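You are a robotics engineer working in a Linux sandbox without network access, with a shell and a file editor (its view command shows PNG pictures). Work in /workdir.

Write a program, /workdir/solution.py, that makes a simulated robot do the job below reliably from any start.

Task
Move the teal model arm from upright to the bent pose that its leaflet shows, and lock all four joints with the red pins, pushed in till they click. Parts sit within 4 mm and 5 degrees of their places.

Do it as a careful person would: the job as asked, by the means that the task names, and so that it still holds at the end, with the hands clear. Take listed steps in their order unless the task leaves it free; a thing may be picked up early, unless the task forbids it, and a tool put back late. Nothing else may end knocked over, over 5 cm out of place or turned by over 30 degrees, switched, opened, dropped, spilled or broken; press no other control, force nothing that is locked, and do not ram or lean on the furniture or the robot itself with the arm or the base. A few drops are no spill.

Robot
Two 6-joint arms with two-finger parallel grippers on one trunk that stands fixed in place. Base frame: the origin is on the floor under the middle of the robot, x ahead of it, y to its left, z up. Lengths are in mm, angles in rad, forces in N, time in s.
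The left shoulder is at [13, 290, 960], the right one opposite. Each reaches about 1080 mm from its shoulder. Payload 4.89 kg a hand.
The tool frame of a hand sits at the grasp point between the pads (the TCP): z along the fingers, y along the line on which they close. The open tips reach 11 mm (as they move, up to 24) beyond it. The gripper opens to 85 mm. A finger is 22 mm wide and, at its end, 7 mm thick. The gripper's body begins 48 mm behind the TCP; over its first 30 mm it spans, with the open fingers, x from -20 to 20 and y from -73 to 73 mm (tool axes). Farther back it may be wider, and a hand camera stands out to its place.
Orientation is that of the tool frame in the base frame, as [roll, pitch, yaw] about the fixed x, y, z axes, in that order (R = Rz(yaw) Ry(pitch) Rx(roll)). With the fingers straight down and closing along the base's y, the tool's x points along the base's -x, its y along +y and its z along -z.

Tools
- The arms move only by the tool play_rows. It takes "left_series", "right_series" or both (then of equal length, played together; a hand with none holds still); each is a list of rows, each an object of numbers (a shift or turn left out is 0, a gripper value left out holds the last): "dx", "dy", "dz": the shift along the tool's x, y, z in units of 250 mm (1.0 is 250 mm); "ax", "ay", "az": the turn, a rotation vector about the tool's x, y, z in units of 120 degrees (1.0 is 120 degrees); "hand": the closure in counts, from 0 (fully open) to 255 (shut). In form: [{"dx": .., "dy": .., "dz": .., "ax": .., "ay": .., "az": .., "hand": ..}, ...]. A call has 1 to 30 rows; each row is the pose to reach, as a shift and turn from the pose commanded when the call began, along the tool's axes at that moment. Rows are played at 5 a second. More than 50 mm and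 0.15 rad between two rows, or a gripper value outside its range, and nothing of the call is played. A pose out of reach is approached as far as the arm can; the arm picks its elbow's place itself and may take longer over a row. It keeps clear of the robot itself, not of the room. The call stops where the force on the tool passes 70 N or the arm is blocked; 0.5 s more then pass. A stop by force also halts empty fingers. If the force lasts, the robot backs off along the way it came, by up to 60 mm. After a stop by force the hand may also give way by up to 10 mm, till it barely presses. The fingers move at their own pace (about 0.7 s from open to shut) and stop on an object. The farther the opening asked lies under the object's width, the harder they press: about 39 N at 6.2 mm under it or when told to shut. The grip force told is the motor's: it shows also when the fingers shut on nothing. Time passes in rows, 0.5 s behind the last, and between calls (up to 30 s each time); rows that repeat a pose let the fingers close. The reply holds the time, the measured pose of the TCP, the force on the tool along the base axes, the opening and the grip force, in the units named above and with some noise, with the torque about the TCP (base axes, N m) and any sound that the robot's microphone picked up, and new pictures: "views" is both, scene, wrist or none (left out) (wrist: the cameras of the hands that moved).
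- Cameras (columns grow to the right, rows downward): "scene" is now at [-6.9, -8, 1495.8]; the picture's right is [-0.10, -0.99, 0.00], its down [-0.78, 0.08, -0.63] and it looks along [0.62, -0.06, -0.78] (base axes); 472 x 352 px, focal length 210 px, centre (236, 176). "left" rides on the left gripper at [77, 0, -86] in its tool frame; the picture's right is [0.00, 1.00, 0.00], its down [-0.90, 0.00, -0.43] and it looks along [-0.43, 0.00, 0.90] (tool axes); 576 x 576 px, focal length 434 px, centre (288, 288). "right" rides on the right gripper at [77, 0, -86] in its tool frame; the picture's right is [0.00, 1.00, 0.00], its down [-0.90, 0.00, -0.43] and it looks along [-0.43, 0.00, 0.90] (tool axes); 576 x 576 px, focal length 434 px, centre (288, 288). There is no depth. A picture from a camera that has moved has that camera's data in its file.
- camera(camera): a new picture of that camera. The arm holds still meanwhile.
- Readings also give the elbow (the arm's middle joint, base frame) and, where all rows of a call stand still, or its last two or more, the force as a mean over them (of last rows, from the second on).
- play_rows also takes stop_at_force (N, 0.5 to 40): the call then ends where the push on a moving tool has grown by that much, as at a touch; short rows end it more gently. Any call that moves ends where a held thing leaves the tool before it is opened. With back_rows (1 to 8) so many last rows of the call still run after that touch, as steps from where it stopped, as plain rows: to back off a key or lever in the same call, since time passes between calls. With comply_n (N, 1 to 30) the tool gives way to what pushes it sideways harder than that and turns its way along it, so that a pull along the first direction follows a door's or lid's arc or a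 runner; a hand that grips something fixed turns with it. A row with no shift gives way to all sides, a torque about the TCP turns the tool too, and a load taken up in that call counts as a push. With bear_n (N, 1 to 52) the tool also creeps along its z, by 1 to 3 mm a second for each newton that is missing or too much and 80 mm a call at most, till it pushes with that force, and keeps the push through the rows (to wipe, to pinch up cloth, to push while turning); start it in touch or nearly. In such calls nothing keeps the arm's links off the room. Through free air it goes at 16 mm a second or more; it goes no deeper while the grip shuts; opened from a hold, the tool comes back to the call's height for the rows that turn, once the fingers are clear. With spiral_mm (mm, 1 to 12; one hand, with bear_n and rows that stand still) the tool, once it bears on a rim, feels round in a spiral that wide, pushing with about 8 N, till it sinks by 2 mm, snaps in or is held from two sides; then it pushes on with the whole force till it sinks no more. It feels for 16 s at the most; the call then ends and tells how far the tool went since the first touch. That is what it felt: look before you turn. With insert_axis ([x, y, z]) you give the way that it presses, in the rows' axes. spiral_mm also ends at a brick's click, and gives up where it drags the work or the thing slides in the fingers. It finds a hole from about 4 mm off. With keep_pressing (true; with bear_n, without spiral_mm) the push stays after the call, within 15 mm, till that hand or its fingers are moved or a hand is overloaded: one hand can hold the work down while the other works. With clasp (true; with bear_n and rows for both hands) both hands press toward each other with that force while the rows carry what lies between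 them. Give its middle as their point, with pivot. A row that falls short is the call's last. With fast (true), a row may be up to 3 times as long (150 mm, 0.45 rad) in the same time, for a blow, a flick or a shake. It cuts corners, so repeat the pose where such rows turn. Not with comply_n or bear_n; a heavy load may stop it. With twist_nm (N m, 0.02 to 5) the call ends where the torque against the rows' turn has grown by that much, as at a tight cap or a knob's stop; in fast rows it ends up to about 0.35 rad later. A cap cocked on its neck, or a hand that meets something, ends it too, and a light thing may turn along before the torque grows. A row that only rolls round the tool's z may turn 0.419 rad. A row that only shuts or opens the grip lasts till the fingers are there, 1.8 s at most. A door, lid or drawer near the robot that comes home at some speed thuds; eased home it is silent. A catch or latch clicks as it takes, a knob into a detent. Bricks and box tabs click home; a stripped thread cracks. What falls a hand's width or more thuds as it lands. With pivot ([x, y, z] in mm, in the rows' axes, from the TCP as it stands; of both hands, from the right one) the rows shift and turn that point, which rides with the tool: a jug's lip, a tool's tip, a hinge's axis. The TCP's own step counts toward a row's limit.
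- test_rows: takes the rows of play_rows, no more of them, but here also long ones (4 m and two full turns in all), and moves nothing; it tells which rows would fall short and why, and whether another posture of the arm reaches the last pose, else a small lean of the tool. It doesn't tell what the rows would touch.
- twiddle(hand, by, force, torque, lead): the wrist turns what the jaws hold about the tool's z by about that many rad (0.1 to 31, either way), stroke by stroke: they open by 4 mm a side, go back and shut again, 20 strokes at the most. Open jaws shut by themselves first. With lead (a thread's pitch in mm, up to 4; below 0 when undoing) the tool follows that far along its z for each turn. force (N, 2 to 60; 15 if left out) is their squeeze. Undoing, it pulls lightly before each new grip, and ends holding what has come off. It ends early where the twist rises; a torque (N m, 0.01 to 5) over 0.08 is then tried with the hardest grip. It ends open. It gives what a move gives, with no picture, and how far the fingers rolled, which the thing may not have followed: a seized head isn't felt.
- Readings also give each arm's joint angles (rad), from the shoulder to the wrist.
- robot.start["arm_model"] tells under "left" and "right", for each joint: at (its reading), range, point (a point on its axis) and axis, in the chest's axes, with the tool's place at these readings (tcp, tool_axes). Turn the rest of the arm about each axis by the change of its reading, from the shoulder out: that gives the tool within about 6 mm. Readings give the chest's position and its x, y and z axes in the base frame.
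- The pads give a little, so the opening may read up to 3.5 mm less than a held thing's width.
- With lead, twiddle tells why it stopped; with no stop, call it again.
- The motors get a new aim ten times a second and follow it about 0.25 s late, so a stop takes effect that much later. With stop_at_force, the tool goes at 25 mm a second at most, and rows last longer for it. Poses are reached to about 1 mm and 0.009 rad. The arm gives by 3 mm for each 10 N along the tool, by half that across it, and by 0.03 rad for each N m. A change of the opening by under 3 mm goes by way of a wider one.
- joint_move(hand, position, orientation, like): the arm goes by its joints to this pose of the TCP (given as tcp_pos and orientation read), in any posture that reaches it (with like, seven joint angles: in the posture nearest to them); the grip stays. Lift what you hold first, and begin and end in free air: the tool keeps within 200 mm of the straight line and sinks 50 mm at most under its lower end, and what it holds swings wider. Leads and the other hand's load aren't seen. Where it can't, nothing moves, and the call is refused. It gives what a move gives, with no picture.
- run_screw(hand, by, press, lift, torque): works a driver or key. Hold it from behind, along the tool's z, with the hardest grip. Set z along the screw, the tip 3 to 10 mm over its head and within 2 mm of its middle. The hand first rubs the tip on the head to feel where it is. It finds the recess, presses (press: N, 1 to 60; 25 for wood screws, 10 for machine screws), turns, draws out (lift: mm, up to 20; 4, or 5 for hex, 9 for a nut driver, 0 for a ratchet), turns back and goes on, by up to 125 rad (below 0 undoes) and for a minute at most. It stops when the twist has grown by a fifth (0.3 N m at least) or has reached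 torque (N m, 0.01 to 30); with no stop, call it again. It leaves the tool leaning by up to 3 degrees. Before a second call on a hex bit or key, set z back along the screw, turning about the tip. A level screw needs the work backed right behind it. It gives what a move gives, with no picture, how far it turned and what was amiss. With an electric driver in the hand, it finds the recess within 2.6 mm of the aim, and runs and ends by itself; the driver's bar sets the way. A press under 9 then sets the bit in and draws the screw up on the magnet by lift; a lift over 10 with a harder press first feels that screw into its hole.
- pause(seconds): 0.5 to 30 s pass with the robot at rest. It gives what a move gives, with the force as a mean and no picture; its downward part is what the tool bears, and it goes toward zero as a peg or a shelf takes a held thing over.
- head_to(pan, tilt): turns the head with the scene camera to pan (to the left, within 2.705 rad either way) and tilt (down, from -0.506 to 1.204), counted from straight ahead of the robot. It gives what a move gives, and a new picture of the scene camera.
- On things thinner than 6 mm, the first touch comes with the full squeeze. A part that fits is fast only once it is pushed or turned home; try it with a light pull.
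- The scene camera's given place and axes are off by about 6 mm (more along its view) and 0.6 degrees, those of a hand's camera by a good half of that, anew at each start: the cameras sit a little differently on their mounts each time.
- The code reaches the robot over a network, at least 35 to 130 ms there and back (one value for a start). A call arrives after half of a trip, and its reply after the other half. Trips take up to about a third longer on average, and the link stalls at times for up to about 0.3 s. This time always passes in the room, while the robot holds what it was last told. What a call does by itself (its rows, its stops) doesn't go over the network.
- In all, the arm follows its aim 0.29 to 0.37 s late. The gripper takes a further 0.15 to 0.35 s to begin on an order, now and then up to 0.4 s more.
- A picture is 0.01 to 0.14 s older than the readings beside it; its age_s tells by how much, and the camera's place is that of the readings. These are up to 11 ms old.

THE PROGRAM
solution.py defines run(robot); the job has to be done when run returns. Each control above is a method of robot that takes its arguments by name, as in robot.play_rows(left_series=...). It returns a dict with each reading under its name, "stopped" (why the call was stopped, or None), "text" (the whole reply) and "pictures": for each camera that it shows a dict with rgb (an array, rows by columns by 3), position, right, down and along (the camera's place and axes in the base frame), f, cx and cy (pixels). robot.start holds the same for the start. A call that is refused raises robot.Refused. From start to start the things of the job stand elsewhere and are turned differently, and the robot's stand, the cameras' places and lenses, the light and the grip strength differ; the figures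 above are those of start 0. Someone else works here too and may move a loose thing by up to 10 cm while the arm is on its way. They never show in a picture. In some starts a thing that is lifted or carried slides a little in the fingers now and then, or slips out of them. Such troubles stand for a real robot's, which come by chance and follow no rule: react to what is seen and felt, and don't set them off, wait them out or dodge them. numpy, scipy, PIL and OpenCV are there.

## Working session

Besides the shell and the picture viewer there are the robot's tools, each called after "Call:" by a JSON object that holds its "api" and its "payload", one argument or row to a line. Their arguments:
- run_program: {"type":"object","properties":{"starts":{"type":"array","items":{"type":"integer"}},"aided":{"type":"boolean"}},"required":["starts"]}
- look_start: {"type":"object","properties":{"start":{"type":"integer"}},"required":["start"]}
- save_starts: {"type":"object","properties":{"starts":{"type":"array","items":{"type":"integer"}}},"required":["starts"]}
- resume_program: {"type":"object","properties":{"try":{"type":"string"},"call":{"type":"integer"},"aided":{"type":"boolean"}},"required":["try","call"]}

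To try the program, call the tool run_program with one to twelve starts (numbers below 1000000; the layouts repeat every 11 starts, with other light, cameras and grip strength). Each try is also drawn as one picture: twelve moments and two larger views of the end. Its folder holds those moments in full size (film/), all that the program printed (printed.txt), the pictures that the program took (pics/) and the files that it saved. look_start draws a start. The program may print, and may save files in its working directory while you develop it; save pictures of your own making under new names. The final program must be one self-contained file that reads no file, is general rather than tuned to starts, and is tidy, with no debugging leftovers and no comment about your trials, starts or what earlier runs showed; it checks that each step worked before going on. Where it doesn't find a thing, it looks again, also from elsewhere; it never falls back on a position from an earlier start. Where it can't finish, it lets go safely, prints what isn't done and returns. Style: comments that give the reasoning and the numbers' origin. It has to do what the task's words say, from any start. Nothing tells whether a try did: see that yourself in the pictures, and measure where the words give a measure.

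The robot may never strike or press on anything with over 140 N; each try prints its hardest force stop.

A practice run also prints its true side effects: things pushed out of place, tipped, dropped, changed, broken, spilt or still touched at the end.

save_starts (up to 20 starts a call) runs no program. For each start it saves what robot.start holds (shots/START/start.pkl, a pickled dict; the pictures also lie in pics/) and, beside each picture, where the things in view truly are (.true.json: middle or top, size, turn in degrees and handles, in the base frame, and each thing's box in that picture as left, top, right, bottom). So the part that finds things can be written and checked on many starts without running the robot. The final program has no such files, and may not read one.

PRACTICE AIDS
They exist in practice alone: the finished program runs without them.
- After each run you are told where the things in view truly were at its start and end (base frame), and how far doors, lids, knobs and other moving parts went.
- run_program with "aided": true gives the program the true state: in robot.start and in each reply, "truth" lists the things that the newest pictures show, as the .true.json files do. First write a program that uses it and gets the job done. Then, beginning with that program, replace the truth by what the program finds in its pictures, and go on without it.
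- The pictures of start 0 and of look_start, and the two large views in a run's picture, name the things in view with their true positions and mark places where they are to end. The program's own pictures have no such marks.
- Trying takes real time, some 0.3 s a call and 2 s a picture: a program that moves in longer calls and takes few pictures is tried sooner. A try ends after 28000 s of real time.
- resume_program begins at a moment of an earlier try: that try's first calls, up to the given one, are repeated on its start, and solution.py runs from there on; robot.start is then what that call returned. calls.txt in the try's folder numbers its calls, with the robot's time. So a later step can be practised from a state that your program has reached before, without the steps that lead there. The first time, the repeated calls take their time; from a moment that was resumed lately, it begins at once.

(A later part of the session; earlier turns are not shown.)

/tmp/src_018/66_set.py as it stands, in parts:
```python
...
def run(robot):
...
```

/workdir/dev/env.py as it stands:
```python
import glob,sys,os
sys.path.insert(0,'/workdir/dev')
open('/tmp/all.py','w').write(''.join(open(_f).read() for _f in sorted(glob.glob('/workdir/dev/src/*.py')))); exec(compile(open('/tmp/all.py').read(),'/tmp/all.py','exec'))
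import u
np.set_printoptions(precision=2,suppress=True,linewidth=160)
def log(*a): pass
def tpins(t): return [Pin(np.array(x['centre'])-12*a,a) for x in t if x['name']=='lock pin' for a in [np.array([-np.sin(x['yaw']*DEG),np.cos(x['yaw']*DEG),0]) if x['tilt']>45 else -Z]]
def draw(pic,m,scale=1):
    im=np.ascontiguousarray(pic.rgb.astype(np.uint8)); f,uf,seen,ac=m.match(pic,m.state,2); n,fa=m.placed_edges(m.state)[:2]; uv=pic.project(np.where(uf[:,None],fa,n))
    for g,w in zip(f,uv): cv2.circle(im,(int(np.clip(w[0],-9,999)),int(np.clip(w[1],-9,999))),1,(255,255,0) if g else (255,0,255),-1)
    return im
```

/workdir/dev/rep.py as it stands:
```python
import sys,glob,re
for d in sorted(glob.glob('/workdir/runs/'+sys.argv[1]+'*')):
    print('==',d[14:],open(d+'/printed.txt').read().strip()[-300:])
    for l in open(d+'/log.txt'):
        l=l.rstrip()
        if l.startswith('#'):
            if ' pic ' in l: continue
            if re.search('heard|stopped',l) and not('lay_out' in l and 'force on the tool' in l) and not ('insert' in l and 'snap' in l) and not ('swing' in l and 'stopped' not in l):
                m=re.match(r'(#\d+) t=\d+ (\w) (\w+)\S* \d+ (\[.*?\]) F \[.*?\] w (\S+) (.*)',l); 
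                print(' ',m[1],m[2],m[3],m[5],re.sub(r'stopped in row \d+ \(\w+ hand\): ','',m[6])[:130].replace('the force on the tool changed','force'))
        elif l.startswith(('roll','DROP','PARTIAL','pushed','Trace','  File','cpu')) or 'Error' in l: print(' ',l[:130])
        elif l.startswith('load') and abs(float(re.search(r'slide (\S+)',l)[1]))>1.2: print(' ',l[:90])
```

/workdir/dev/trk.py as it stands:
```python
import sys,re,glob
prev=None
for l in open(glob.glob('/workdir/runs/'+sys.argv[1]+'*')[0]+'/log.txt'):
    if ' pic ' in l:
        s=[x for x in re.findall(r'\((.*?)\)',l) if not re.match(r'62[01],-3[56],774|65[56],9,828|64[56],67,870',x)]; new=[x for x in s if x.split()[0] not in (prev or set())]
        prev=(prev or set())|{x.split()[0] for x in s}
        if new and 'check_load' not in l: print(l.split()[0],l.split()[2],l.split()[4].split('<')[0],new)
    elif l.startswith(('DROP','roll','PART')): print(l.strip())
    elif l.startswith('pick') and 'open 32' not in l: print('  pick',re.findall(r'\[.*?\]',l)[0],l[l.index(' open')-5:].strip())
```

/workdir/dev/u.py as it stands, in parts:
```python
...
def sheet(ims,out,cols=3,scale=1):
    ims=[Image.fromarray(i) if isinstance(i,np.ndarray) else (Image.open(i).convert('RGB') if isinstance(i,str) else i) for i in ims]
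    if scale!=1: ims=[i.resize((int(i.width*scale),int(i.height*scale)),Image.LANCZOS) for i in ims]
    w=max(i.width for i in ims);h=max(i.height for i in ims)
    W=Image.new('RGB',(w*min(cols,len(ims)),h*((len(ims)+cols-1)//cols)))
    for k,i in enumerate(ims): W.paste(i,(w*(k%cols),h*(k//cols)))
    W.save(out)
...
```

Call:
{"api": "run_program", "payload": {
  "starts": [18,19,20,21,22,23,24,25,26,27],
  "aided": true
}}

```text
start 18: the program ran to its end; ended at 548 s after 249 calls; force stops 0; side effects: none; picture: runs/018_start18/film.png
truly, at the start (base frame, mm): lock pin middle [638.0, -74.0, 737.0], turned -127.0 degrees; lock pin middle [511.0, -203.0, 729.0], turned -163.0 degrees; lock pin middle [725.0, -258.0, 729.0], turned 128.0 degrees; lock pin middle [649.0, -221.0, 729.0], turned 150.0 degrees; model arm forearm middle [656.0, -4.0, 952.0], turned to -0.0 degrees (shut -15.0, open 95.0); model arm hand middle [648.0, -12.0, 1010.0], turned to -0.0 degrees (shut -15.0, open 90.0); model arm upper link middle [664.0, 3.0, 869.0], turned to -0.0 degrees (shut -15.0, open 55.0); backup battery middle [585.0, 275.0, 748.0], turned -87.0 degrees; model arm turntable middle [664.0, 4.0, 779.0], turned to 45.0 degrees (shut -20.0, open 65.0); fuse packet middle [490.0, 270.0, 748.0], turned -95.0 degrees; servo motor middle [397.0, 275.0, 749.0], turned -84.0 degrees; brown mailer right inner wall middle [446.0, 366.0, 741.0], turned to 0.0 degrees (shut 90.0, open 0.0); pin holder middle [645.0, -170.0, 734.0], turned -90.0 degrees; brown mailer right wall top middle [446.0, 400.0, 741.0], turned to 0.0 degrees (shut 90.0, open 0.0); brown mailer right back ear middle [534.0, 445.0, 741.0], turned to 0.0 degrees (shut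 90.0, open 0.0); brown mailer right lid wing middle [623.0, 455.0, 741.0], turned to 0.0 degrees (shut 90.0, open 0.0)
truly, at the end (base frame, mm): lock pin middle [637.0, 121.0, 826.0], turned -90.0 degrees; lock pin middle [621.0, -36.0, 774.0], turned 72.0 degrees; lock pin middle [656.0, 9.0, 828.0], turned -90.0 degrees; lock pin middle [646.0, 67.0, 870.0], turned -90.0 degrees; model arm upper link middle [667.0, 30.0, 858.0], turned to 35.2 degrees (shut -15.0, open 55.0); model arm forearm middle [658.0, 100.0, 858.0], turned to 75.1 degrees (shut -15.0, open 95.0); model arm hand middle [646.0, 122.0, 815.0], turned to 69.8 degrees (shut -15.0, open 90.0); model arm turntable middle [668.0, -5.0, 779.0], turned to -0.3 degrees (shut -20.0, open 65.0); fuse packet middle [490.0, 270.0, 748.0], turned -95.0 degrees; backup battery middle [585.0, 275.0, 748.0], turned -87.0 degrees; pin holder middle [645.0, -170.0, 734.0], turned -90.0 degrees; brown mailer right inner wall middle [446.0, 366.0, 741.0], turned to 0.0 degrees (shut 90.0, open 0.0); brown mailer right wall top middle [446.0, 400.0, 741.0], turned to 0.0 degrees (shut 90.0, open 0.0); servo motor middle [397.0, 275.0, 749.0], turned -84.0 degrees; brown mailer right outer wall middle [446.0, 435.0, 741.0], turned to -0.0 degrees (shut 90.0, open 0.0); brown mailer right back ear middle [534.0, 445.0, 741.0], turned to 0.0 degrees (shut 90.0, open 0.0)
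truly, parts that move: model arm forearm turns from -15 (shut) to 95 (open) degrees: -0 at the start, -0 to 75.5 on the way, 75.1 at the end; model arm hand turns from -15 (shut) to 90 (open) degrees: -0 at the start, -0 to 70.3 on the way, 69.8 at the end; model arm upper link turns from -15 (shut) to 55 (open) degrees: -0 at the start, -0 to 35.3 on the way, 35.2 at the end; model arm turntable turns from -20 (shut) to 65 (open) degrees: 45 at the start, -1.6 to 45.2 on the way, -0.3 at the end; brown mailer right inner wall turns from 90 (shut) to 0 (open) degrees: 0 at the start, 0 to 0 on the way, 0 at the end; brown mailer right wall top turns from 90 (shut) to 0 (open) degrees: 0 at the start, 0 to 0 on the way, 0 at the end; brown mailer right back ear turns from 90 (shut) to 0 (open) degrees: 0 at the start, 0 to 0 on the way, 0 at the end; brown mailer right lid wing turns from 90 (shut) to 0 (open) degrees: 0 at the start, 0 to 0 on the way, 0 at the end
Done: the model arm is bent and its four pins are home.

start 19: the program ran to its end; ended at 561 s after 239 calls; force stops 0; side effects: none; picture: runs/018_start19/film.png
truly, at the start (base frame, mm): lock pin middle [729.0, -251.0, 729.0], turned -148.0 degrees; lock pin middle [638.0, -88.0, 730.0], turned 28.0 degrees; lock pin middle [608.0, -296.0, 729.0], turned -88.0 degrees; lock pin middle [676.0, -115.0, 729.0], turned 51.0 degrees; model arm hand middle [648.0, -12.0, 1010.0], turned to -0.0 degrees (shut -15.0, open 90.0); model arm forearm middle [656.0, -4.0, 952.0], turned to -0.0 degrees (shut -15.0, open 95.0); model arm upper link middle [664.0, 3.0, 869.0], turned to -0.0 degrees (shut -15.0, open 55.0); backup battery middle [585.0, 275.0, 748.0], turned -87.0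 degrees; model arm turntable middle [664.0, 4.0, 779.0], turned to 45.0 degrees (shut -20.0, open 65.0); fuse packet middle [490.0, 270.0, 748.0], turned -95.0 degrees; pin holder middle [645.0, -170.0, 734.0], turned -90.0 degrees; servo motor middle [397.0, 275.0, 749.0], turned -84.0 degrees; brown mailer right inner wall middle [446.0, 366.0, 741.0], turned to 0.0 degrees (shut 90.0, open 0.0); brown mailer right lid wing middle [623.0, 455.0, 741.0], turned to 0.0 degrees (shut 90.0, open 0.0); brown mailer right back ear middle [534.0, 445.0, 741.0], turned to 0.0 degrees (shut 90.0, open 0.0); brown mailer right wall top middle [446.0, 400.0, 741.0], turned to 0.0 degrees (shut 90.0, open 0.0)
truly, at the end (base frame, mm): lock pin middle [621.0, -36.0, 774.0], turned 47.0 degrees; lock pin middle [646.0, 67.0, 870.0], turned -90.0 degrees; lock pin middle [656.0, 9.0, 828.0], turned -90.0 degrees; lock pin middle [637.0, 122.0, 826.0], turned -91.0 degrees; model arm upper link middle [667.0, 30.0, 858.0], turned to 35.3 degrees (shut -15.0, open 55.0); model arm forearm middle [657.0, 100.0, 858.0], turned to 75.1 degrees (shut -15.0, open 95.0); model arm hand middle [646.0, 121.0, 815.0], turned to 69.8 degrees (shut -15.0, open 90.0); model arm turntable middle [668.0, -5.0, 779.0], turned to -0.3 degrees (shut -20.0, open 65.0); fuse packet middle [490.0, 270.0, 748.0], turned -95.0 degrees; backup battery middle [585.0, 275.0, 748.0], turned -87.0 degrees; pin holder middle [645.0, -170.0, 734.0], turned -90.0 degrees; brown mailer right inner wall middle [446.0, 366.0, 741.0], turned to 0.0 degrees (shut 90.0, open 0.0); brown mailer right wall top middle [446.0, 400.0, 741.0], turned to 0.0 degrees (shut 90.0, open 0.0); servo motor middle [397.0,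 275.0, 749.0], turned -84.0 degrees; brown mailer right outer wall middle [446.0, 435.0, 741.0], turned to -0.0 degrees (shut 90.0, open 0.0); brown mailer right back ear middle [534.0, 445.0, 741.0], turned to 0.0 degrees (shut 90.0, open 0.0)
truly, parts that move: model arm hand turns from -15 (shut) to 90 (open) degrees: -0 at the start, -0 to 70.5 on the way, 69.8 at the end; model arm forearm turns from -15 (shut) to 95 (open) degrees: -0 at the start, -0 to 75.4 on the way, 75.1 at the end; model arm upper link turns from -15 (shut) to 55 (open) degrees: -0 at the start, -0 to 35.3 on the way, 35.3 at the end; model arm turntable turns from -20 (shut) to 65 (open) degrees: 45 at the start, -1.3 to 45 on the way, -0.3 at the end; brown mailer right inner wall turns from 90 (shut) to 0 (open) degrees: 0 at the start, 0 to 0 on the way, 0 at the end; brown mailer right lid wing turns from 90 (shut) to 0 (open) degrees: 0 at the start, 0 to 0 on the way, 0 at the end; brown mailer right back ear turns from 90 (shut) to 0 (open) degrees: 0 at the start, 0 to 0 on the way, 0 at the end; brown mailer right wall top turns from 90 (shut) to 0 (open) degrees: 0 at the start, 0 to 0 on the way, 0 at the end
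Done: the model arm is bent and its four pins are home.

start 20: the program ran to its end; ended at 542 s after 234 calls; force stops 0; side effects: none; picture: runs/018_start20/film.png
truly, at the start (base frame, mm): lock pin middle [509.0, -159.0, 729.0], turned -59.0 degrees; lock pin middle [716.0, -114.0, 729.0], turned -161.0 degrees; lock pin middle [537.0, -218.0, 752.0], turned 69.0 degrees; lock pin middle [728.0, -248.0, 729.0], turned 122.0 degrees; model arm forearm middle [656.0, -4.0, 952.0], turned to -0.0 degrees (shut -15.0, open 95.0); model arm hand middle [648.0, -12.0, 1010.0], turned to -0.0 degrees (shut -15.0, open 90.0); model arm upper link middle [664.0, 3.0, 869.0], turned to -0.0 degrees (shut -15.0, open 55.0); model arm turntable middle [664.0, 4.0, 779.0], turned to 45.0 degrees (shut -20.0, open 65.0); backup battery middle [585.0, 275.0, 748.0], turned -87.0 degrees; fuse packet middle [490.0, 270.0, 748.0], turned -95.0 degrees; servo motor middle [397.0, 275.0, 749.0], turned -84.0 degrees; brown mailer right inner wall middle [446.0, 366.0, 741.0], turned to 0.0 degrees (shut 90.0, open 0.0); pin holder middle [610.0, -180.0, 734.0], turned -83.0 degrees; brown mailer right wall top middle [446.0, 400.0, 741.0], turned to 0.0 degrees (shut 90.0, open 0.0); brown mailer right back ear middle [534.0, 445.0, 741.0], turned to 0.0 degrees (shut 90.0, open 0.0); brown mailer right outer wall middle [446.0, 435.0, 741.0], turned to -0.0 degrees (shut 90.0, open 0.0)
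truly, at the end (base frame, mm): lock pin middle [646.0, 67.0, 870.0], turned -90.0 degrees; lock pin middle [656.0, 9.0, 828.0], turned -90.0 degrees; lock pin middle [637.0, 121.0, 826.0], turned -90.0 degrees; lock pin middle [621.0, -36.0, 774.0], turned 132.0 degrees; model arm upper link middle [667.0, 30.0, 858.0], turned to 35.1 degrees (shut -15.0, open 55.0); model arm forearm middle [657.0, 99.0, 858.0], turned to 75.1 degrees (shut -15.0, open 95.0); model arm hand middle [646.0, 121.0, 816.0], turned to 69.9 degrees (shut -15.0, open 90.0); model arm turntable middle [668.0, -5.0, 779.0], turned to -0.3 degrees (shut -20.0, open 65.0); fuse packet middle [490.0, 270.0, 748.0], turned -95.0 degrees; backup battery middle [585.0, 275.0, 748.0], turned -87.0 degrees; pin holder middle [610.0, -180.0, 734.0], turned -83.0 degrees; brown mailer right inner wall middle [446.0, 366.0, 741.0], turned to 0.0 degrees (shut 90.0, open 0.0); brown mailer right wall top middle [446.0, 400.0, 741.0], turned to 0.0 degrees (shut 90.0, open 0.0); servo motor middle [397.0, 275.0, 749.0], turned -84.0 degrees; brown mailer right outer wall middle [446.0, 435.0, 741.0], turned to -0.0 degrees (shut 90.0, open 0.0); brown mailer right back ear middle [534.0, 445.0, 741.0], turned to 0.0 degrees (shut 90.0, open 0.0)
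truly, parts that move: model arm forearm turns from -15 (shut) to 95 (open) degrees: -0 at the start, -0 to 75.3 on the way, 75.1 at the end; model arm hand turns from -15 (shut) to 90 (open) degrees: -0 at the start, -0 to 70.6 on the way, 69.9 at the end; model arm upper link turns from -15 (shut) to 55 (open) degrees: -0 at the start, -0.3 to 35.2 on the way, 35.1 at the end; model arm turntable turns from -20 (shut) to 65 (open) degrees: 45 at the start, -1 to 45 on the way, -0.3 at the end; brown mailer right inner wall turns from 90 (shut) to 0 (open) degrees: 0 at the start, 0 to 0 on the way, 0 at the end; brown mailer right wall top turns from 90 (shut) to 0 (open) degrees: 0 at the start, 0 to 0 on the way, 0 at the end; brown mailer right back ear turns from 90 (shut) to 0 (open) degrees: 0 at the start, 0 to 0 on the way, 0 at the end; brown mailer right outer wall turns from 90 (shut) to 0 (open) degrees: -0 at the start, -0 to -0 on the way, -0 at the end
Done: the model arm is bent and its four pins are home.

start 21: the program ran to its end; ended at 603 s after 251 calls; force stops 0; side effects: none; picture: runs/018_start21/film.png
truly, at the start (base frame, mm): lock pin middle [550.0, -262.0, 729.0], turned -8.0 degrees; lock pin middle [529.0, -195.0, 729.0], turned 55.0 degrees; lock pin middle [654.0, -276.0, 729.0], turned -48.0 degrees; lock pin middle [751.0, -128.0, 729.0], turned -157.0 degrees; model arm hand middle [648.0, -12.0, 1010.0], turned to -0.0 degrees (shut -15.0, open 90.0); model arm forearm middle [656.0, -4.0, 952.0], turned to -0.0 degrees (shut -15.0, open 95.0); model arm upper link middle [664.0, 3.0, 869.0], turned to -0.0 degrees (shut -15.0, open 55.0); model arm turntable middle [664.0, 4.0, 779.0],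 turned to 45.0 degrees (shut -20.0, open 65.0); backup battery middle [585.0, 275.0, 748.0], turned -87.0 degrees; fuse packet middle [490.0, 270.0, 748.0], turned -95.0 degrees; pin holder middle [645.0, -170.0, 734.0], turned -90.0 degrees; servo motor middle [397.0, 275.0, 749.0], turned -84.0 degrees; brown mailer right inner wall middle [446.0, 366.0, 741.0], turned to 0.0 degrees (shut 90.0, open 0.0); brown mailer right wall top middle [446.0, 400.0, 741.0], turned to 0.0 degrees (shut 90.0, open 0.0)
truly, at the end (base frame, mm): lock pin middle [646.0, 67.0, 870.0], turned -90.0 degrees; lock pin middle [656.0, 9.0, 828.0], turned -90.0 degrees; lock pin middle [637.0, 122.0, 826.0], turned 89.0 degrees; lock pin middle [621.0, -36.0, 774.0], turned 73.0 degrees; model arm upper link middle [667.0, 30.0, 858.0], turned to 35.2 degrees (shut -15.0, open 55.0); model arm forearm middle [658.0, 99.0, 858.0], turned to 75.0 degrees (shut -15.0, open 95.0); model arm hand middle [646.0, 121.0, 816.0], turned to 69.9 degrees (shut -15.0, open 90.0); model arm turntable middle [668.0, -5.0, 779.0], turned to -0.4 degrees (shut -20.0, open 65.0); fuse packet middle [490.0, 270.0, 748.0], turned -95.0 degrees; backup battery middle [585.0, 275.0, 748.0], turned -87.0 degrees; pin holder middle [645.0, -170.0, 734.0], turned -90.0 degrees; brown mailer right inner wall middle [446.0, 366.0, 741.0], turned to 0.0 degrees (shut 90.0, open 0.0); brown mailer right wall top middle [446.0, 400.0, 741.0], turned to 0.0 degrees (shut 90.0, open 0.0); servo motor middle [397.0, 275.0, 749.0], turned -84.0 degrees; brown mailer right outer wall middle [446.0, 435.0, 741.0], turned to -0.0 degrees (shut 90.0, open 0.0); brown mailer right back ear middle [534.0, 445.0, 741.0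], turned to 0.0 degrees (shut 90.0, open 0.0)
truly, parts that move: model arm hand turns from -15 (shut) to 90 (open) degrees: -0 at the start, -0 to 70.3 on the way, 69.9 at the end; model arm forearm turns from -15 (shut) to 95 (open) degrees: -0 at the start, -0 to 75.4 on the way, 75 at the end; model arm upper link turns from -15 (shut) to 55 (open) degrees: -0 at the start, -0.1 to 35.3 on the way, 35.2 at the end; model arm turntable turns from -20 (shut) to 65 (open) degrees: 45 at the start, -1.5 to 45 on the way, -0.4 at the end; brown mailer right inner wall turns from 90 (shut) to 0 (open) degrees: 0 at the start, 0 to 0 on the way, 0 at the end; brown mailer right wall top turns from 90 (shut) to 0 (open) degrees: 0 at the start, 0 to 0 on the way, 0 at the end; brown mailer right back ear turns from 90 (shut) to 0 (open) degrees: 0 at the start, 0 to 0 on the way, 0 at the end; brown mailer right lid wing turns from 90 (shut) to 0 (open) degrees: 0 at the start, 0 to 0 on the way, 0 at the end
Done: the model arm is bent and its four pins are home.

start 22: the program ran to its end; ended at 538 s after 258 calls; force stops 0; side effects: none; picture: runs/018_start22/film.png
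truly, at the start (base frame, mm): lock pin middle [504.0, -207.0, 729.0], turned -91.0 degrees; lock pin middle [723.0, -267.0, 729.0], turned -11.0 degrees; lock pin middle [647.0, -247.0, 729.0], turned 173.0 degrees; lock pin middle [574.0, -242.0, 729.0], turned -105.0 degrees; model arm hand middle [648.0, -12.0, 1010.0], turned to -0.0 degrees (shut -15.0, open 90.0); model arm forearm middle [656.0, -4.0, 952.0], turned to -0.0 degrees (shut -15.0, open 95.0); model arm upper link middle [664.0, 3.0, 869.0], turned to -0.0 degrees (shut -15.0, open 55.0); model arm turntable middle [664.0, 4.0, 779.0], turned to 45.0 degrees (shut -20.0, open 65.0); backup battery middle [585.0, 275.0, 748.0], turned -87.0 degrees; fuse packet middle [490.0, 270.0, 748.0], turned -95.0 degrees; leaflet middle [867.0, -257.0, 853.0], turned -91.0 degrees; pin holder middle [645.0, -170.0, 734.0], turned -90.0 degrees; servo motor middle [397.0, 275.0, 749.0], turned -84.0 degrees; brown mailer right inner wall middle [446.0, 366.0, 741.0], turned to 0.0 degrees (shut 90.0, open 0.0)
truly, at the end (base frame, mm): lock pin middle [637.0, 121.0, 825.0], turned -90.0 degrees; lock pin middle [656.0, 9.0, 828.0], turned -90.0 degrees; lock pin middle [621.0, -36.0, 774.0], turned 127.0 degrees; lock pin middle [646.0, 67.0, 870.0], turned -90.0 degrees; model arm upper link middle [667.0, 30.0, 858.0], turned to 35.2 degrees (shut -15.0, open 55.0); model arm forearm middle [657.0, 99.0, 858.0], turned to 75.3 degrees (shut -15.0, open 95.0); model arm hand middle [646.0, 121.0, 815.0], turned to 69.9 degrees (shut -15.0, open 90.0); model arm turntable middle [668.0, -5.0, 779.0], turned to -0.3 degrees (shut -20.0, open 65.0); fuse packet middle [490.0, 270.0, 748.0], turned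 -95.0 degrees; backup battery middle [585.0, 275.0, 748.0], turned -87.0 degrees; pin holder middle [645.0, -170.0, 734.0], turned -90.0 degrees; brown mailer right inner wall middle [446.0, 366.0, 741.0], turned to 0.0 degrees (shut 90.0, open 0.0); brown mailer right wall top middle [446.0, 400.0, 741.0], turned to 0.0 degrees (shut 90.0, open 0.0); servo motor middle [397.0, 275.0, 749.0], turned -84.0 degrees; brown mailer right outer wall middle [446.0, 435.0, 741.0], turned to -0.0 degrees (shut 90.0, open 0.0); brown mailer right back ear middle [534.0, 445.0, 741.0], turned to 0.0 degrees (shut 90.0, open 0.0)
truly, parts that move: model arm hand turns from -15 (shut) to 90 (open) degrees: -0 at the start, -0 to 70.1 on the way, 69.9 at the end; model arm forearm turns from -15 (shut) to 95 (open) degrees: -0 at the start, -0 to 75.5 on the way, 75.3 at the end; model arm upper link turns from -15 (shut) to 55 (open) degrees: -0 at the start, -0 to 35.4 on the way, 35.2 at the end; model arm turntable turns from -20 (shut) to 65 (open) degrees: 45 at the start, -1.6 to 45.2 on the way, -0.3 at the end; brown mailer right inner wall turns from 90 (shut) to 0 (open) degrees: 0 at the start, 0 to 0 on the way, 0 at the end; brown mailer right wall top turns from 90 (shut) to 0 (open) degrees: 0 at the start, 0 to 0 on the way, 0 at the end; brown mailer right back ear turns from 90 (shut) to 0 (open) degrees: 0 at the start, 0 to 0 on the way, 0 at the end; brown mailer right outer wall turns from 90 (shut) to 0 (open) degrees: -0 at the start, -0 to -0 on the way, -0 at the end
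Done: the model arm is bent and its four pins are home.

start 23: the program ran to its end; ended at 614 s after 269 calls; force stops 0; side effects: none; picture: runs/018_start23/film.png
truly, at the start (base frame, mm): lock pin middle [592.0, -123.0, 729.0], turned 109.0 degrees; lock pin middle [522.0, -184.0, 729.0], turned -7.0 degrees; lock pin middle [646.0, -256.0, 729.0], turned 37.0 degrees; lock pin middle [582.0, -279.0, 729.0], turned -56.0 degrees; model arm hand middle [648.0, -12.0, 1010.0], turned to -0.0 degrees (shut -15.0, open 90.0); model arm forearm middle [656.0, -4.0, 952.0], turned to -0.0 degrees (shut -15.0, open 95.0); model arm upper link middle [664.0, 3.0, 869.0], turned to -0.0 degrees (shut -15.0, open 55.0); model arm turntable middle [664.0, 4.0, 779.0], turned to 45.0 degrees (shut -20.0, open 65.0); backup battery middle [585.0, 275.0, 748.0], turned -87.0 degrees; fuse packet middle [490.0, 270.0, 748.0], turned -95.0 degrees; servo motor middle [397.0, 275.0, 749.0], turned -84.0 degrees; brown mailer right inner wall middle [446.0, 366.0, 741.0], turned to 0.0 degrees (shut 90.0, open 0.0); pin holder middle [645.0, -170.0, 734.0], turned -90.0 degrees; brown mailer right wall top middle [446.0, 400.0, 741.0], turned to 0.0 degrees (shut 90.0, open 0.0); brown mailer right back ear middle [534.0, 445.0, 741.0], turned to 0.0 degrees (shut 90.0, open 0.0); brown mailer right lid wing middle [623.0, 455.0, 741.0], turned to 0.0 degrees (shut 90.0, open 0.0)
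truly, at the end (base frame, mm): lock pin middle [637.0, 121.0, 826.0], turned -90.0 degrees; lock pin middle [646.0, 67.0, 870.0], turned -90.0 degrees; lock pin middle [621.0, -36.0, 774.0], turned 117.0 degrees; lock pin middle [656.0, 9.0, 828.0], turned -90.0 degrees; model arm upper link middle [667.0, 30.0, 858.0], turned to 35.2 degrees (shut -15.0, open 55.0); model arm forearm middle [657.0, 99.0, 858.0], turned to 75.1 degrees (shut -15.0, open 95.0); model arm hand middle [646.0, 122.0, 816.0], turned to 69.8 degrees (shut -15.0, open 90.0); model arm turntable middle [668.0, -5.0, 779.0], turned to -0.3 degrees (shut -20.0, open 65.0); fuse packet middle [490.0, 270.0, 748.0], turned -95.0 degrees; backup battery middle [585.0, 275.0, 748.0], turned -87.0 degrees; pin holder middle [645.0, -170.0, 734.0], turned -90.0 degrees; brown mailer right inner wall middle [446.0, 366.0, 741.0], turned to 0.0 degrees (shut 90.0, open 0.0); brown mailer right wall top middle [446.0, 400.0, 741.0], turned to 0.0 degrees (shut 90.0, open 0.0); servo motor middle [397.0, 275.0, 749.0], turned -84.0 degrees; brown mailer right outer wall middle [446.0, 435.0, 741.0], turned to -0.0 degrees (shut 90.0, open 0.0); brown mailer right back ear middle [534.0, 445.0, 741.0], turned to 0.0 degrees (shut 90.0, open 0.0)
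truly, parts that move: model arm hand turns from -15 (shut) to 90 (open) degrees: -0 at the start, -0 to 70.4 on the way, 69.8 at the end; model arm forearm turns from -15 (shut) to 95 (open) degrees: -0 at the start, -0 to 75.5 on the way, 75.1 at the end; model arm upper link turns from -15 (shut) to 55 (open) degrees: -0 at the start, -0.4 to 35.2 on the way, 35.2 at the end; model arm turntable turns from -20 (shut) to 65 (open) degrees: 45 at the start, -1.4 to 45.4 on the way, -0.3 at the end; brown mailer right inner wall turns from 90 (shut) to 0 (open) degrees: 0 at the start, 0 to 0 on the way, 0 at the end; brown mailer right wall top turns from 90 (shut) to 0 (open) degrees: 0 at the start, 0 to 0 on the way, 0 at the end; brown mailer right back ear turns from 90 (shut) to 0 (open) degrees: 0 at the start, 0 to 0 on the way, 0 at the end; brown mailer right lid wing turns from 90 (shut) to 0 (open) degrees: 0 at the start, 0 to 0 on the way, 0 at the end
Done: the model arm is bent and its four pins are home.

start 24: the program ran to its end; ended at 589 s after 245 calls; force stops 0; side effects: none; picture: runs/018_start24/film.png
truly, at the start (base frame, mm): lock pin middle [720.0, -110.0, 729.0], turned -99.0 degrees; lock pin middle [591.0, -286.0, 729.0], turned 123.0 degrees; lock pin middle [737.0, -258.0, 729.0], turned -109.0 degrees; lock pin middle [641.0, -230.0, 729.0], turned 78.0 degrees; model arm hand middle [648.0, -12.0, 1010.0], turned to -0.0 degrees (shut -15.0, open 90.0); model arm forearm middle [656.0, -4.0, 952.0], turned to -0.0 degrees (shut -15.0, open 95.0); model arm upper link middle [664.0, 3.0, 869.0], turned to -0.0 degrees (shut -15.0, open 55.0); model arm turntable middle [664.0, 4.0, 779.0], turned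 to 45.0 degrees (shut -20.0, open 65.0); backup battery middle [585.0, 275.0, 748.0], turned -87.0 degrees; fuse packet middle [490.0, 270.0, 748.0], turned -95.0 degrees; servo motor middle [397.0, 275.0, 749.0], turned -84.0 degrees; pin holder middle [645.0, -170.0, 734.0], turned -90.0 degrees; brown mailer right inner wall middle [446.0, 366.0, 741.0], turned to 0.0 degrees (shut 90.0, open 0.0)
truly, at the end (base frame, mm): lock pin middle [637.0, 121.0, 826.0], turned -90.0 degrees; lock pin middle [646.0, 67.0, 870.0], turned -90.0 degrees; lock pin middle [621.0, -36.0, 774.0], turned 72.0 degrees; lock pin middle [656.0, 9.0, 828.0], turned 89.0 degrees; model arm upper link middle [667.0, 30.0, 858.0], turned to 35.1 degrees (shut -15.0, open 55.0); model arm forearm middle [657.0, 99.0, 858.0], turned to 75.2 degrees (shut -15.0, open 95.0); model arm hand middle [646.0, 121.0, 816.0], turned to 70.2 degrees (shut -15.0, open 90.0); model arm turntable middle [668.0, -5.0, 779.0], turned to -0.3 degrees (shut -20.0, open 65.0); fuse packet middle [490.0, 270.0, 748.0], turned -95.0 degrees; backup battery middle [585.0, 275.0, 748.0], turned -87.0 degrees; pin holder middle [645.0, -170.0, 734.0], turned -90.0 degrees; brown mailer right inner wall middle [446.0, 366.0, 741.0], turned to 0.0 degrees (shut 90.0, open 0.0); brown mailer right wall top middle [446.0, 400.0, 741.0], turned to 0.0 degrees (shut 90.0, open 0.0); servo motor middle [397.0, 275.0, 749.0], turned -84.0 degrees; brown mailer right outer wall middle [446.0, 435.0, 741.0], turned to -0.0 degrees (shut 90.0, open 0.0); brown mailer right back ear middle [534.0, 445.0, 741.0], turned to 0.0 degrees (shut 90.0, open 0.0)
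truly, parts that move: model arm hand turns from -15 (shut) to 90 (open) degrees: -0 at the start, -0 to 70.3 on the way, 70.2 at the end; model arm forearm turns from -15 (shut) to 95 (open) degrees: -0 at the start, -0 to 75.4 on the way, 75.2 at the end; model arm upper link turns from -15 (shut) to 55 (open) degrees: -0 at the start, -0 to 35.1 on the way, 35.1 at the end; model arm turntable turns from -20 (shut) to 65 (open) degrees: 45 at the start, -1.3 to 45 on the way, -0.3 at the end; brown mailer right inner wall turns from 90 (shut) to 0 (open) degrees: 0 at the start, 0 to 0 on the way, 0 at the end; brown mailer right wall top turns from 90 (shut) to 0 (open) degrees: 0 at the start, 0 to 0 on the way, 0 at the end; brown mailer right outer wall turns from 90 (shut) to 0 (open) degrees: -0 at the start, -0 to -0 on the way, -0 at the end; brown mailer right back ear turns from 90 (shut) to 0 (open) degrees: 0 at the start, 0 to 0 on the way, 0 at the end
Done: the model arm is bent and its four pins are home.

start 25: the program ran to its end; ended at 554 s after 243 calls; force stops 0; side effects: none; picture: runs/018_start25/film.png
truly, at the start (base frame, mm): lock pin middle [602.0, -121.0, 729.0], turned -80.0 degrees; lock pin middle [756.0, -110.0, 729.0], turned 164.0 degrees; lock pin middle [746.0, -230.0, 729.0], turned -13.0 degrees; lock pin middle [626.0, -259.0, 729.0], turned -87.0 degrees; model arm hand middle [648.0, -12.0, 1010.0], turned to -0.0 degrees (shut -15.0, open 90.0); model arm forearm middle [656.0, -4.0, 952.0], turned to -0.0 degrees (shut -15.0, open 95.0); model arm upper link middle [664.0, 3.0, 869.0], turned to -0.0 degrees (shut -15.0, open 55.0); fuse packet middle [490.0, 270.0, 748.0], turned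 -95.0 degrees; backup battery middle [585.0, 275.0, 748.0], turned -87.0 degrees; model arm turntable middle [664.0, 4.0, 779.0], turned to 45.0 degrees (shut -20.0, open 65.0); servo motor middle [397.0, 275.0, 749.0], turned -84.0 degrees; brown mailer right inner wall middle [446.0, 366.0, 741.0], turned to 0.0 degrees (shut 90.0, open 0.0); brown mailer right back ear middle [534.0, 445.0, 741.0], turned to 0.0 degrees (shut 90.0, open 0.0); brown mailer right outer wall middle [446.0, 435.0, 741.0], turned to -0.0 degrees (shut 90.0, open 0.0); brown mailer right lid wing middle [623.0, 455.0, 741.0], turned to 0.0 degrees (shut 90.0, open 0.0); pin holder middle [645.0, -170.0, 734.0], turned -90.0 degrees
truly, at the end (base frame, mm): lock pin middle [637.0, 121.0, 826.0], turned 90.0 degrees; lock pin middle [656.0, 9.0, 828.0], turned -90.0 degrees; lock pin middle [621.0, -36.0, 774.0], turned 62.0 degrees; lock pin middle [646.0, 67.0, 870.0], turned -90.0 degrees; model arm upper link middle [667.0, 30.0, 858.0], turned to 35.1 degrees (shut -15.0, open 55.0); model arm forearm middle [657.0, 99.0, 858.0], turned to 75.0 degrees (shut -15.0, open 95.0); model arm hand middle [646.0, 121.0, 816.0], turned to 70.0 degrees (shut -15.0, open 90.0); model arm turntable middle [668.0, -5.0, 779.0], turned to -0.3 degrees (shut -20.0, open 65.0); fuse packet middle [490.0, 270.0, 748.0], turned -95.0 degrees; backup battery middle [585.0, 275.0, 748.0], turned -87.0 degrees; pin holder middle [645.0, -170.0, 734.0], turned -90.0 degrees; brown mailer right inner wall middle [446.0, 366.0, 741.0], turned to 0.0 degrees (shut 90.0, open 0.0); servo motor middle [397.0, 275.0, 749.0], turned -84.0 degrees; brown mailer right outer wall middle [446.0, 435.0, 741.0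], turned to -0.0 degrees (shut 90.0, open 0.0); brown mailer right back ear middle [534.0, 445.0, 741.0], turned to 0.0 degrees (shut 90.0, open 0.0); brown mailer right front ear middle [358.0, 445.0, 741.0], turned to -0.0 degrees (shut 90.0, open 0.0)
truly, parts that move: model arm hand turns from -15 (shut) to 90 (open) degrees: -0 at the start, -0 to 70.4 on the way, 70 at the end; model arm forearm turns from -15 (shut) to 95 (open) degrees: -0 at the start, -0 to 75.3 on the way, 75 at the end; model arm upper link turns from -15 (shut) to 55 (open) degrees: -0 at the start, -0 to 35.1 on the way, 35.1 at the end; model arm turntable turns from -20 (shut) to 65 (open) degrees: 45 at the start, -1.4 to 45.2 on the way, -0.3 at the end; brown mailer right inner wall turns from 90 (shut) to 0 (open) degrees: 0 at the start, 0 to 0 on the way, 0 at the end; brown mailer right back ear turns from 90 (shut) to 0 (open) degrees: 0 at the start, 0 to 0 on the way, 0 at the end; brown mailer right outer wall turns from 90 (shut) to 0 (open) degrees: -0 at the start, -0 to -0 on the way, -0 at the end; brown mailer right lid wing turns from 90 (shut) to 0 (open) degrees: 0 at the start, 0 to 0 on the way, 0 at the end
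Done: the model arm is bent and its four pins are home.

start 26: the program ran to its end; ended at 535 s after 227 calls; force stops 0; side effects: none; picture: runs/018_start26/film.png
truly, at the start (base frame, mm): lock pin middle [525.0, -114.0, 729.0], turned -153.0 degrees; lock pin middle [569.0, -246.0, 729.0], turned 59.0 degrees; lock pin middle [732.0, -114.0, 729.0], turned -106.0 degrees; lock pin middle [645.0, -253.0, 729.0], turned -143.0 degrees; model arm hand middle [648.0, -12.0, 1010.0], turned to -0.0 degrees (shut -15.0, open 90.0); model arm forearm middle [656.0, -4.0, 952.0], turned to -0.0 degrees (shut -15.0, open 95.0); model arm upper link middle [664.0, 3.0, 869.0], turned to -0.0 degrees (shut -15.0, open 55.0); pin holder middle [645.0, -170.0, 734.0], turned -90.0 degrees; fuse packet middle [490.0, 270.0, 748.0], turned -95.0 degrees; backup battery middle [585.0, 275.0, 748.0], turned -87.0 degrees; model arm turntable middle [664.0, 4.0, 779.0], turned to 45.0 degrees (shut -20.0, open 65.0); leaflet middle [879.0, -275.0, 853.0], turned -90.0 degrees; servo motor middle [397.0, 275.0, 749.0], turned -84.0 degrees; brown mailer right inner wall middle [446.0, 366.0, 741.0], turned to 0.0 degrees (shut 90.0, open 0.0); brown mailer right wall top middle [446.0, 400.0, 741.0], turned to 0.0 degrees (shut 90.0, open 0.0); brown mailer right back ear middle [534.0, 445.0, 741.0], turned to 0.0 degrees (shut 90.0, open 0.0)
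truly, at the end (base frame, mm): lock pin middle [656.0, 9.0, 828.0], turned -90.0 degrees; lock pin middle [646.0, 67.0, 870.0], turned -90.0 degrees; lock pin middle [621.0, -36.0, 774.0], turned 61.0 degrees; model arm upper link middle [667.0, 30.0, 858.0], turned to 35.0 degrees (shut -15.0, open 55.0); model arm forearm middle [657.0, 99.0, 858.0], turned to 75.3 degrees (shut -15.0, open 95.0); model arm hand middle [646.0, 121.0, 816.0], turned to 70.1 degrees (shut -15.0, open 90.0); model arm turntable middle [668.0, -5.0, 779.0], turned to -0.3 degrees (shut -20.0, open 65.0); pin holder middle [645.0, -170.0, 734.0], turned -90.0 degrees; backup battery middle [585.0, 275.0, 748.0], turned -87.0 degrees; leaflet middle [879.0, -275.0, 853.0], turned -90.0 degrees; fuse packet middle [490.0, 270.0, 748.0], turned -95.0 degrees; brown mailer right inner wall middle [446.0, 366.0, 741.0], turned to 0.0 degrees (shut 90.0, open 0.0); brown mailer right wall top middle [446.0, 400.0, 741.0], turned to 0.0 degrees (shut 90.0, open 0.0); servo motor middle [397.0, 275.0, 749.0], turned -84.0 degrees; brown mailer right outer wall middle [446.0, 435.0, 741.0], turned to -0.0 degrees (shut 90.0, open 0.0); brown mailer right back ear middle [534.0, 445.0, 741.0], turned to 0.0 degrees (shut 90.0, open 0.0)
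truly, parts that move: model arm hand turns from -15 (shut) to 90 (open) degrees: -0 at the start, -0 to 70.2 on the way, 70.1 at the end; model arm forearm turns from -15 (shut) to 95 (open) degrees: -0 at the start, -0 to 75.3 on the way, 75.3 at the end; model arm upper link turns from -15 (shut) to 55 (open) degrees: -0 at the start, -0 to 35.2 on the way, 35 at the end; model arm turntable turns from -20 (shut) to 65 (open) degrees: 45 at the start, -1.4 to 45 on the way, -0.3 at the end; brown mailer right inner wall turns from 90 (shut) to 0 (open) degrees: 0 at the start, 0 to 0 on the way, 0 at the end; brown mailer right wall top turns from 90 (shut) to 0 (open) degrees: 0 at the start, 0 to 0 on the way, 0 at the end; brown mailer right back ear turns from 90 (shut) to 0 (open) degrees: 0 at the start, 0 to 0 on the way, 0 at the end; brown mailer right outer wall turns from 90 (shut) to 0 (open) degrees: -0 at the start, -0 to -0 on the way, -0 at the end
Stopped: no loose pin was found. Joints still to lock: wrist.

start 27: the program ran to its end; ended at 954 s after 432 calls; force stops 0; side effects: none; picture: runs/018_start27/film.png
truly, at the start (base frame, mm): lock pin middle [654.0, -284.0, 729.0], turned 20.0 degrees; lock pin middle [757.0, -200.0, 729.0], turned 162.0 degrees; lock pin middle [518.0, -206.0, 729.0], turned -152.0 degrees; lock pin middle [596.0, -98.0, 729.0], turned -112.0 degrees; model arm forearm middle [656.0, -4.0, 952.0], turned to -0.0 degrees (shut -15.0, open 95.0); model arm hand middle [648.0, -12.0, 1010.0], turned to -0.0 degrees (shut -15.0, open 90.0); model arm upper link middle [664.0, 3.0, 869.0], turned to -0.0 degrees (shut -15.0, open 55.0); model arm turntable middle [664.0, 4.0, 779.0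], turned to 45.0 degrees (shut -20.0, open 65.0); backup battery middle [585.0, 275.0, 748.0], turned -87.0 degrees; fuse packet middle [490.0, 270.0, 748.0], turned -95.0 degrees; pin holder middle [645.0, -170.0, 734.0], turned -90.0 degrees; servo motor middle [397.0, 275.0, 749.0], turned -84.0 degrees; brown mailer right inner wall middle [446.0, 366.0, 741.0], turned to 0.0 degrees (shut 90.0, open 0.0); brown mailer right wall top middle [446.0, 400.0, 741.0], turned to 0.0 degrees (shut 90.0, open 0.0)
truly, at the end (base frame, mm): 
truly, parts that move: model arm forearm turns from -15 (shut) to 95 (open) degrees: -0 at the start, -0 to 75.3 on the way, 75.2 at the end; model arm hand turns from -15 (shut) to 90 (open) degrees: -0 at the start, -0 to 70.4 on the way, 70.2 at the end; model arm upper link turns from -15 (shut) to 55 (open) degrees: -0 at the start, -0.1 to 35.3 on the way, 35 at the end; model arm turntable turns from -20 (shut) to 65 (open) degrees: 45 at the start, -1.4 to 45.1 on the way, -0.3 at the end; brown mailer right inner wall turns from 90 (shut) to 0 (open) degrees: 0 at the start, 0 to 0 on the way, 0 at the end; brown mailer right wall top turns from 90 (shut) to 0 (open) degrees: 0 at the start, 0 to 0 on the way, 0 at the end; brown mailer right back ear turns from 90 (shut) to 0 (open) degrees: 0 at the start, 0 to 0 on the way, 0 at the end; brown mailer right outer wall turns from 90 (shut) to 0 (open) degrees: -0 at the start, -0 to -0 on the way, -0 at the end
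Stopped: no pin could be picked up. Joints still to lock: wrist.
```

```bash
cd /workdir/dev; python rep.py 018 | grep -v '^  cpu' | cut -c1-150; for s in 26 27; do echo == $s; python trk.py 018_start$s | cut -c1-130; done
```

```text
== 018_start18 Done: the model arm is bent and its four pins are home.
== 018_start19 Done: the model arm is bent and its four pins are home.
== 018_start20 Done: the model arm is bent and its four pins are home.
  #64 r insert 17.1 force
  #121 r insert 17.3 force
  #174 r insert 17.5 force
  #228 r insert 17.4 force
== 018_start21 Done: the model arm is bent and its four pins are home.
  #209 r travel 0.0 the held thing left the tool;
  load [-5.03, -0.0, 19.99] [0.65, 0.0, 0.76] slide 1.75 0.44 [0, 12, 1, 15, 58] [-0.28, 35.
  #244 r insert 17.6 force
  #245 r insert 17.6 it sank and bears again, or i the right tool went since the first touch: [16.5, 0.7, 3.0]
== 018_start22 Done: the model arm is bent and its four pins are home.
== 018_start23 Done: the model arm is bent and its four pins are home.
  #66 r insert 17.3 force
  #161 r travel 0.0 the held thing left the tool;
== 018_start24 Done: the model arm is bent and its four pins are home.
== 018_start25 Done: the model arm is bent and its four pins are home.
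  #123 r insert 17.5 force
  load [-4.75, 0.0, 19.12] [0.64, 0.0, 0.77] slide 1.46 0.28 [5, 40, 24, 42, 41] [-0.25, 34.
  load [-5.18, 0.0, 19.51] [0.64, 0.0, 0.77] slide 1.94 0.34 [0, 13, 1, 12, 57] [-0.29, 34.9
== 018_start26 Stopped: no loose pin was found. Joints still to lock: wrist.
  load [-5.41, -0.0, 19.64] [0.64, 0.0, 0.77] slide 1.41 0.48 [10, 50, 22, 0, 0] [0.03, 0.05
  #98 r travel 0.0 the held thing left the tool
== 018_start27 Stopped: no pin could be picked up. Joints still to lock: wrist.
  #63 r travel 0.0 the held thing left the tool
  #87 r travel 0.0 the held thing left the tool
  pushed 15.55 1.51
  #175 r insert 17.9 force
  #235 r insert 17.8 force
  #273 r travel 0.0 the held thing left the tool
  roll [-0.39, -0.92, 0.0] 5 0
  #375 r roll_clear 0.2 force
  roll [-0.93, -0.36, 0.0] 5 -20
  #394 r roll_clear 0.1 force
  roll [0.7, -0.72, 0.0] -1 0
  #405 r roll_clear 0.0 force
  roll [-0.81, -0.59, 0.0] 5 0
  #416 r roll_clear 0.0 force
  roll [-0.98, -0.19, 0.0] -1 20
  #427 r roll_clear 0.2 force
== 26
#3 0 sight_turntable ['525,-114,729 y-153 t90', '569,-246,729 y59 t90', '732,-114,729 y-106 t90', '645,-253,729 y-143 t90']
  pick [637.57, -242.53, 730.03] ] 0.9 open 30.0 tool z [0.0, -0.0, -1.0]
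#49 13 pick ['521,-19,729 y-90 t90']
#83 20 look_down ['516,-258,729 y69 t90']
  pick [526.82, -261.78, 729.41] 0.91 open 30.0 tool z [-0.0, 0.0, -1.0]
#100 24 look_down ['462,-229,729 y134 t90']
  pick [519.91, -103.28, 729.53] 0.85 open 30.0 tool z [0.0, -0.0, -1.0]
#121 29 pick ['522,-17,729 y-90 t90']
  pick [720.78, -109.96, 729.17] 0.84 open 30.0 tool z [-0.0, 0.0, -1.0]
#176 41 pick ['522,-18,729 y-90 t90']
#200 45 bend ['648,67,870 y-91 t90']
== 27
#3 0 sight_turntable ['654,-284,729 y20 t90', '757,-200,729 y162 t90', '518,-206,729 y-152 t90', '596,-98,729 y-112 t90']
  pick [658.57, -294.9, 729.67] ] 0.9 open 30.0 tool z [-0.0, 0.0, -1.0]
#54 13 pick ['520,-14,729 y-90 t90']
#71 16 look_down ['471,21,729 y-110 t90']
  pick [512.94, -195.6, 729.67] 0.81 open 30.0 tool z [0.0, -0.0, -1.0]
#89 21 look_down ['624,-73,737 y-137 t90']
  pick [482.48, 17.11, 729.61] 0.88 open 30.0 tool z [-0.0, 0.0, -1.0]
#110 26 pick ['524,-15,729 y90 t90']
#135 29 look_at_model ['522,-15,729 y89 t90']
  pick [510.55, -14.58, 729.44] ] 0.8 open 30.0 tool z [0.0, -0.0, -1.0]
#163 35 pick ['524,-17,729 y90 t90']
  pick [585.53, -93.54, 729.22] 0.93 open 60.0 tool z [-0.0, 0.0, -1.0]
#221 47 pick ['522,-11,729 y-90 t90']
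  pick [761.17, -188.61, 729.12] 0.88 open 60.0 tool z [0.0, 0.0, -1.0]
#275 59 look_down ['743,-200,744 y-84 t180']
  pick [616.08, -63.7, 737.07] 0.31 open 11.0 tool z [0.09, 0.08, -0.99]
#298 64 pick ['523,-53,729 y-90 t90']
#326 68 bend ['647,67,870 y-91 t90']
roll [-0.39, -0.92, 0.0] 5 0
roll [-0.93, -0.36, 0.0] 5 -20
roll [0.7, -0.72, 0.0] -1 0
roll [-0.81, -0.59, 0.0] 5 0
roll [-0.98, -0.19, 0.0] -1 20
```

```bash
cd /workdir/dev; f(){ grep -E '^(pins|pick|bush|roll)| pic ' ../runs/018_start$1/log.txt | sed -E 's/ (t|u|f|h)-?[0-9.]+//g; s/\((62[01],-3[56],774|65[56],9,828|64[567],67,870)[^)]*\)//g; s/right look_down<//; s/<choose_pin//' | cut -c1-200; }; f 26 | sed -n '/pic 24 /,/pic 27 /p'; f 26 | tail -16; echo; f 27 | sed -n '/pic 59 /,/pic 62 /p';  f 27 | sed -n '/pic 70 /,$p' | head -48
```

```text
#100 pic 24 survey (525,-114,729 y-153) (462,-229,729 y134) (732,-114,729 y-106) 
pins ([721.0, -109.9, 729.5], [0.96, -0.27, -0.0], 1.14) ([519.8, -103.1, 729.5], [0.45, -0.89, 0.0], 0.85)
#102 pic 25 survey (525,-114,729 y-153) (732,-114,729 y-106) 
pins ([720.9, -110.0, 729.5], [0.96, -0.27, 0.0], 0.95)
#104 pic 26 survey (525,-114,729 y-153) (732,-114,729 y-106) 
pins ([519.8, -103.1, 729.5], [0.45, -0.89, -0.0], 0.99)
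#106 pic 27 look_closer (525,-114,729 y-153) (462,-229,729 y134) (732,-114,729 y-106)
#209 pic 48 survey  (462,-229,729 y134)  
pins
#211 pic 49 survey   
pins
#213 pic 50 survey   
pins
#215 pic 51 survey  (462,-229,729 y134) 
pins
#217 pic 52 survey   
pins
#219 pic 53 survey   
pins
#221 pic 54 survey  
pins
#223 pic 55 survey  
pins

#275 pic 59 survey  (743,-200,744 y-84) (624,-73,737 y-137) 
pins ([615.9, -63.8, 737.0], [0.69, -0.73, -0.0], 0.8)
#277 pic 60 survey  (743,-200,744 y-84) (624,-73,737 y-137) 
pins ([616.3, -63.5, 737.0], [0.69, -0.73, 0.0], 1.09)
#279 pic 61 survey  (743,-200,744 y-84) (624,-73,737 y-137) 
pins ([616.0, -64.3, 737.0], [0.68, -0.73, 0.0], 1.09)
#282 pic 62 look_closer  (743,-200,744 y-84) (624,-73,737 y-137) 
#332 pic 70 right look_at_model<watch<joint_error (743,-200,744 y-84)  
#335 pic 71 survey  (743,-200,744 y-84)  
pins ([745.8, -201.1, 732.0], [-0.39, 0.08, 0.92], 0.46)
#337 pic 72 survey (743,-200,744 y-84)  
pins ([743.3, -200.0, 737.9], [-0.05, 0.02, 1.0], 0.83)
#339 pic 73 survey  (743,-200,744 y-84)  
pins
#341 pic 74 look_closer (743,-200,744 y-84)  
pins ([743.3, -199.9, 736.4], [0.01, 0.01, 1.0], 0.94)
#343 pic 75 survey  (743,-200,744 y-84)  
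pins
#345 pic 76 survey (743,-200,744 y-84)  
pins ([743.2, -200.0, 737.9], [-0.06, 0.03, 1.0], 0.85)
#347 pic 77 survey  (743,-200,744 y-84)  
pins
#349 pic 78 look_closer (743,-200,744 y-84)  
pins ([743.4, -199.9, 736.2], [-0.01, -0.01, 1.0], 0.93)
#351 pic 79 survey  (743,-200,744 y-84)  
pins
#353 pic 80 survey (743,-200,744 y-84)  
pins ([743.3, -199.8, 739.4], [-0.06, 0.04, 1.0], 0.87)
#355 pic 81 survey  (743,-200,744 y-84)  
pins
#357 pic 82 look_closer (743,-200,744 y-84)  
pins ([743.0, -200.0, 736.3], [0.03, 0.0, 1.0], 0.91)
#359 pic 83 survey  (743,-200,744 y-84)  
pins ([745.7, -202.3, 731.3], [-0.19, 0.25, 0.95], 0.47)
#361 pic 84 survey (743,-200,744 y-84)  
pins ([743.3, -200.0, 738.3], [-0.05, 0.01, 1.0], 0.84)
#363 pic 85 survey  (743,-200,744 y-84)  
pins
#365 pic 86 look_closer (743,-200,744 y-84)  
pins ([743.6, -199.9, 735.8], [-0.01, -0.01, 1.0], 0.93)
#367 pic 87 survey  (743,-200,744 y-84)  
pins ([743.9, -200.0, 730.6], [0.01, -0.04, 1.0], 0.6)
#369 pic 88 survey (743,-200,744 y-84)  
pins ([743.3, -200.1, 738.7], [-0.07, 0.03, 1.0], 0.84)
#371 pic 89 survey  (743,-200,744 y-84)  
pins
#373 pic 90 look_closer (743,-200,744 y-84)  
pins ([743.4, -200.2, 736.0], [-0.01, 0.0, 1.0], 0.94)
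roll [-0.39, -0.92, 0.0] 5 0
#378 pic 91 survey  (743,-200,744 y-84)  
pins ([744.8, -200.3, 729.3], [0.0, -0.02, 1.0], 0.68)
#380 pic 92 survey (743,-200,744 y-84)  
pins
#382 pic 93 survey  (743,-200,744 y-84)  
pins
```

```bash
cd /workdir/dev; cat > t11.py <<'EOF'
from env import *
ims=[]
for a in sys.argv[1:]:
    if 'start' in a: P=u.run(a)
    else: ims.append(P[int(a)]['rgb'])
u.sheet(ims,'/workdir/pics/a.png',3,0.8)
EOF
python t11.py 018_start26 24 48 51 018_start27 71 72 74
```

```text
(no output)
```

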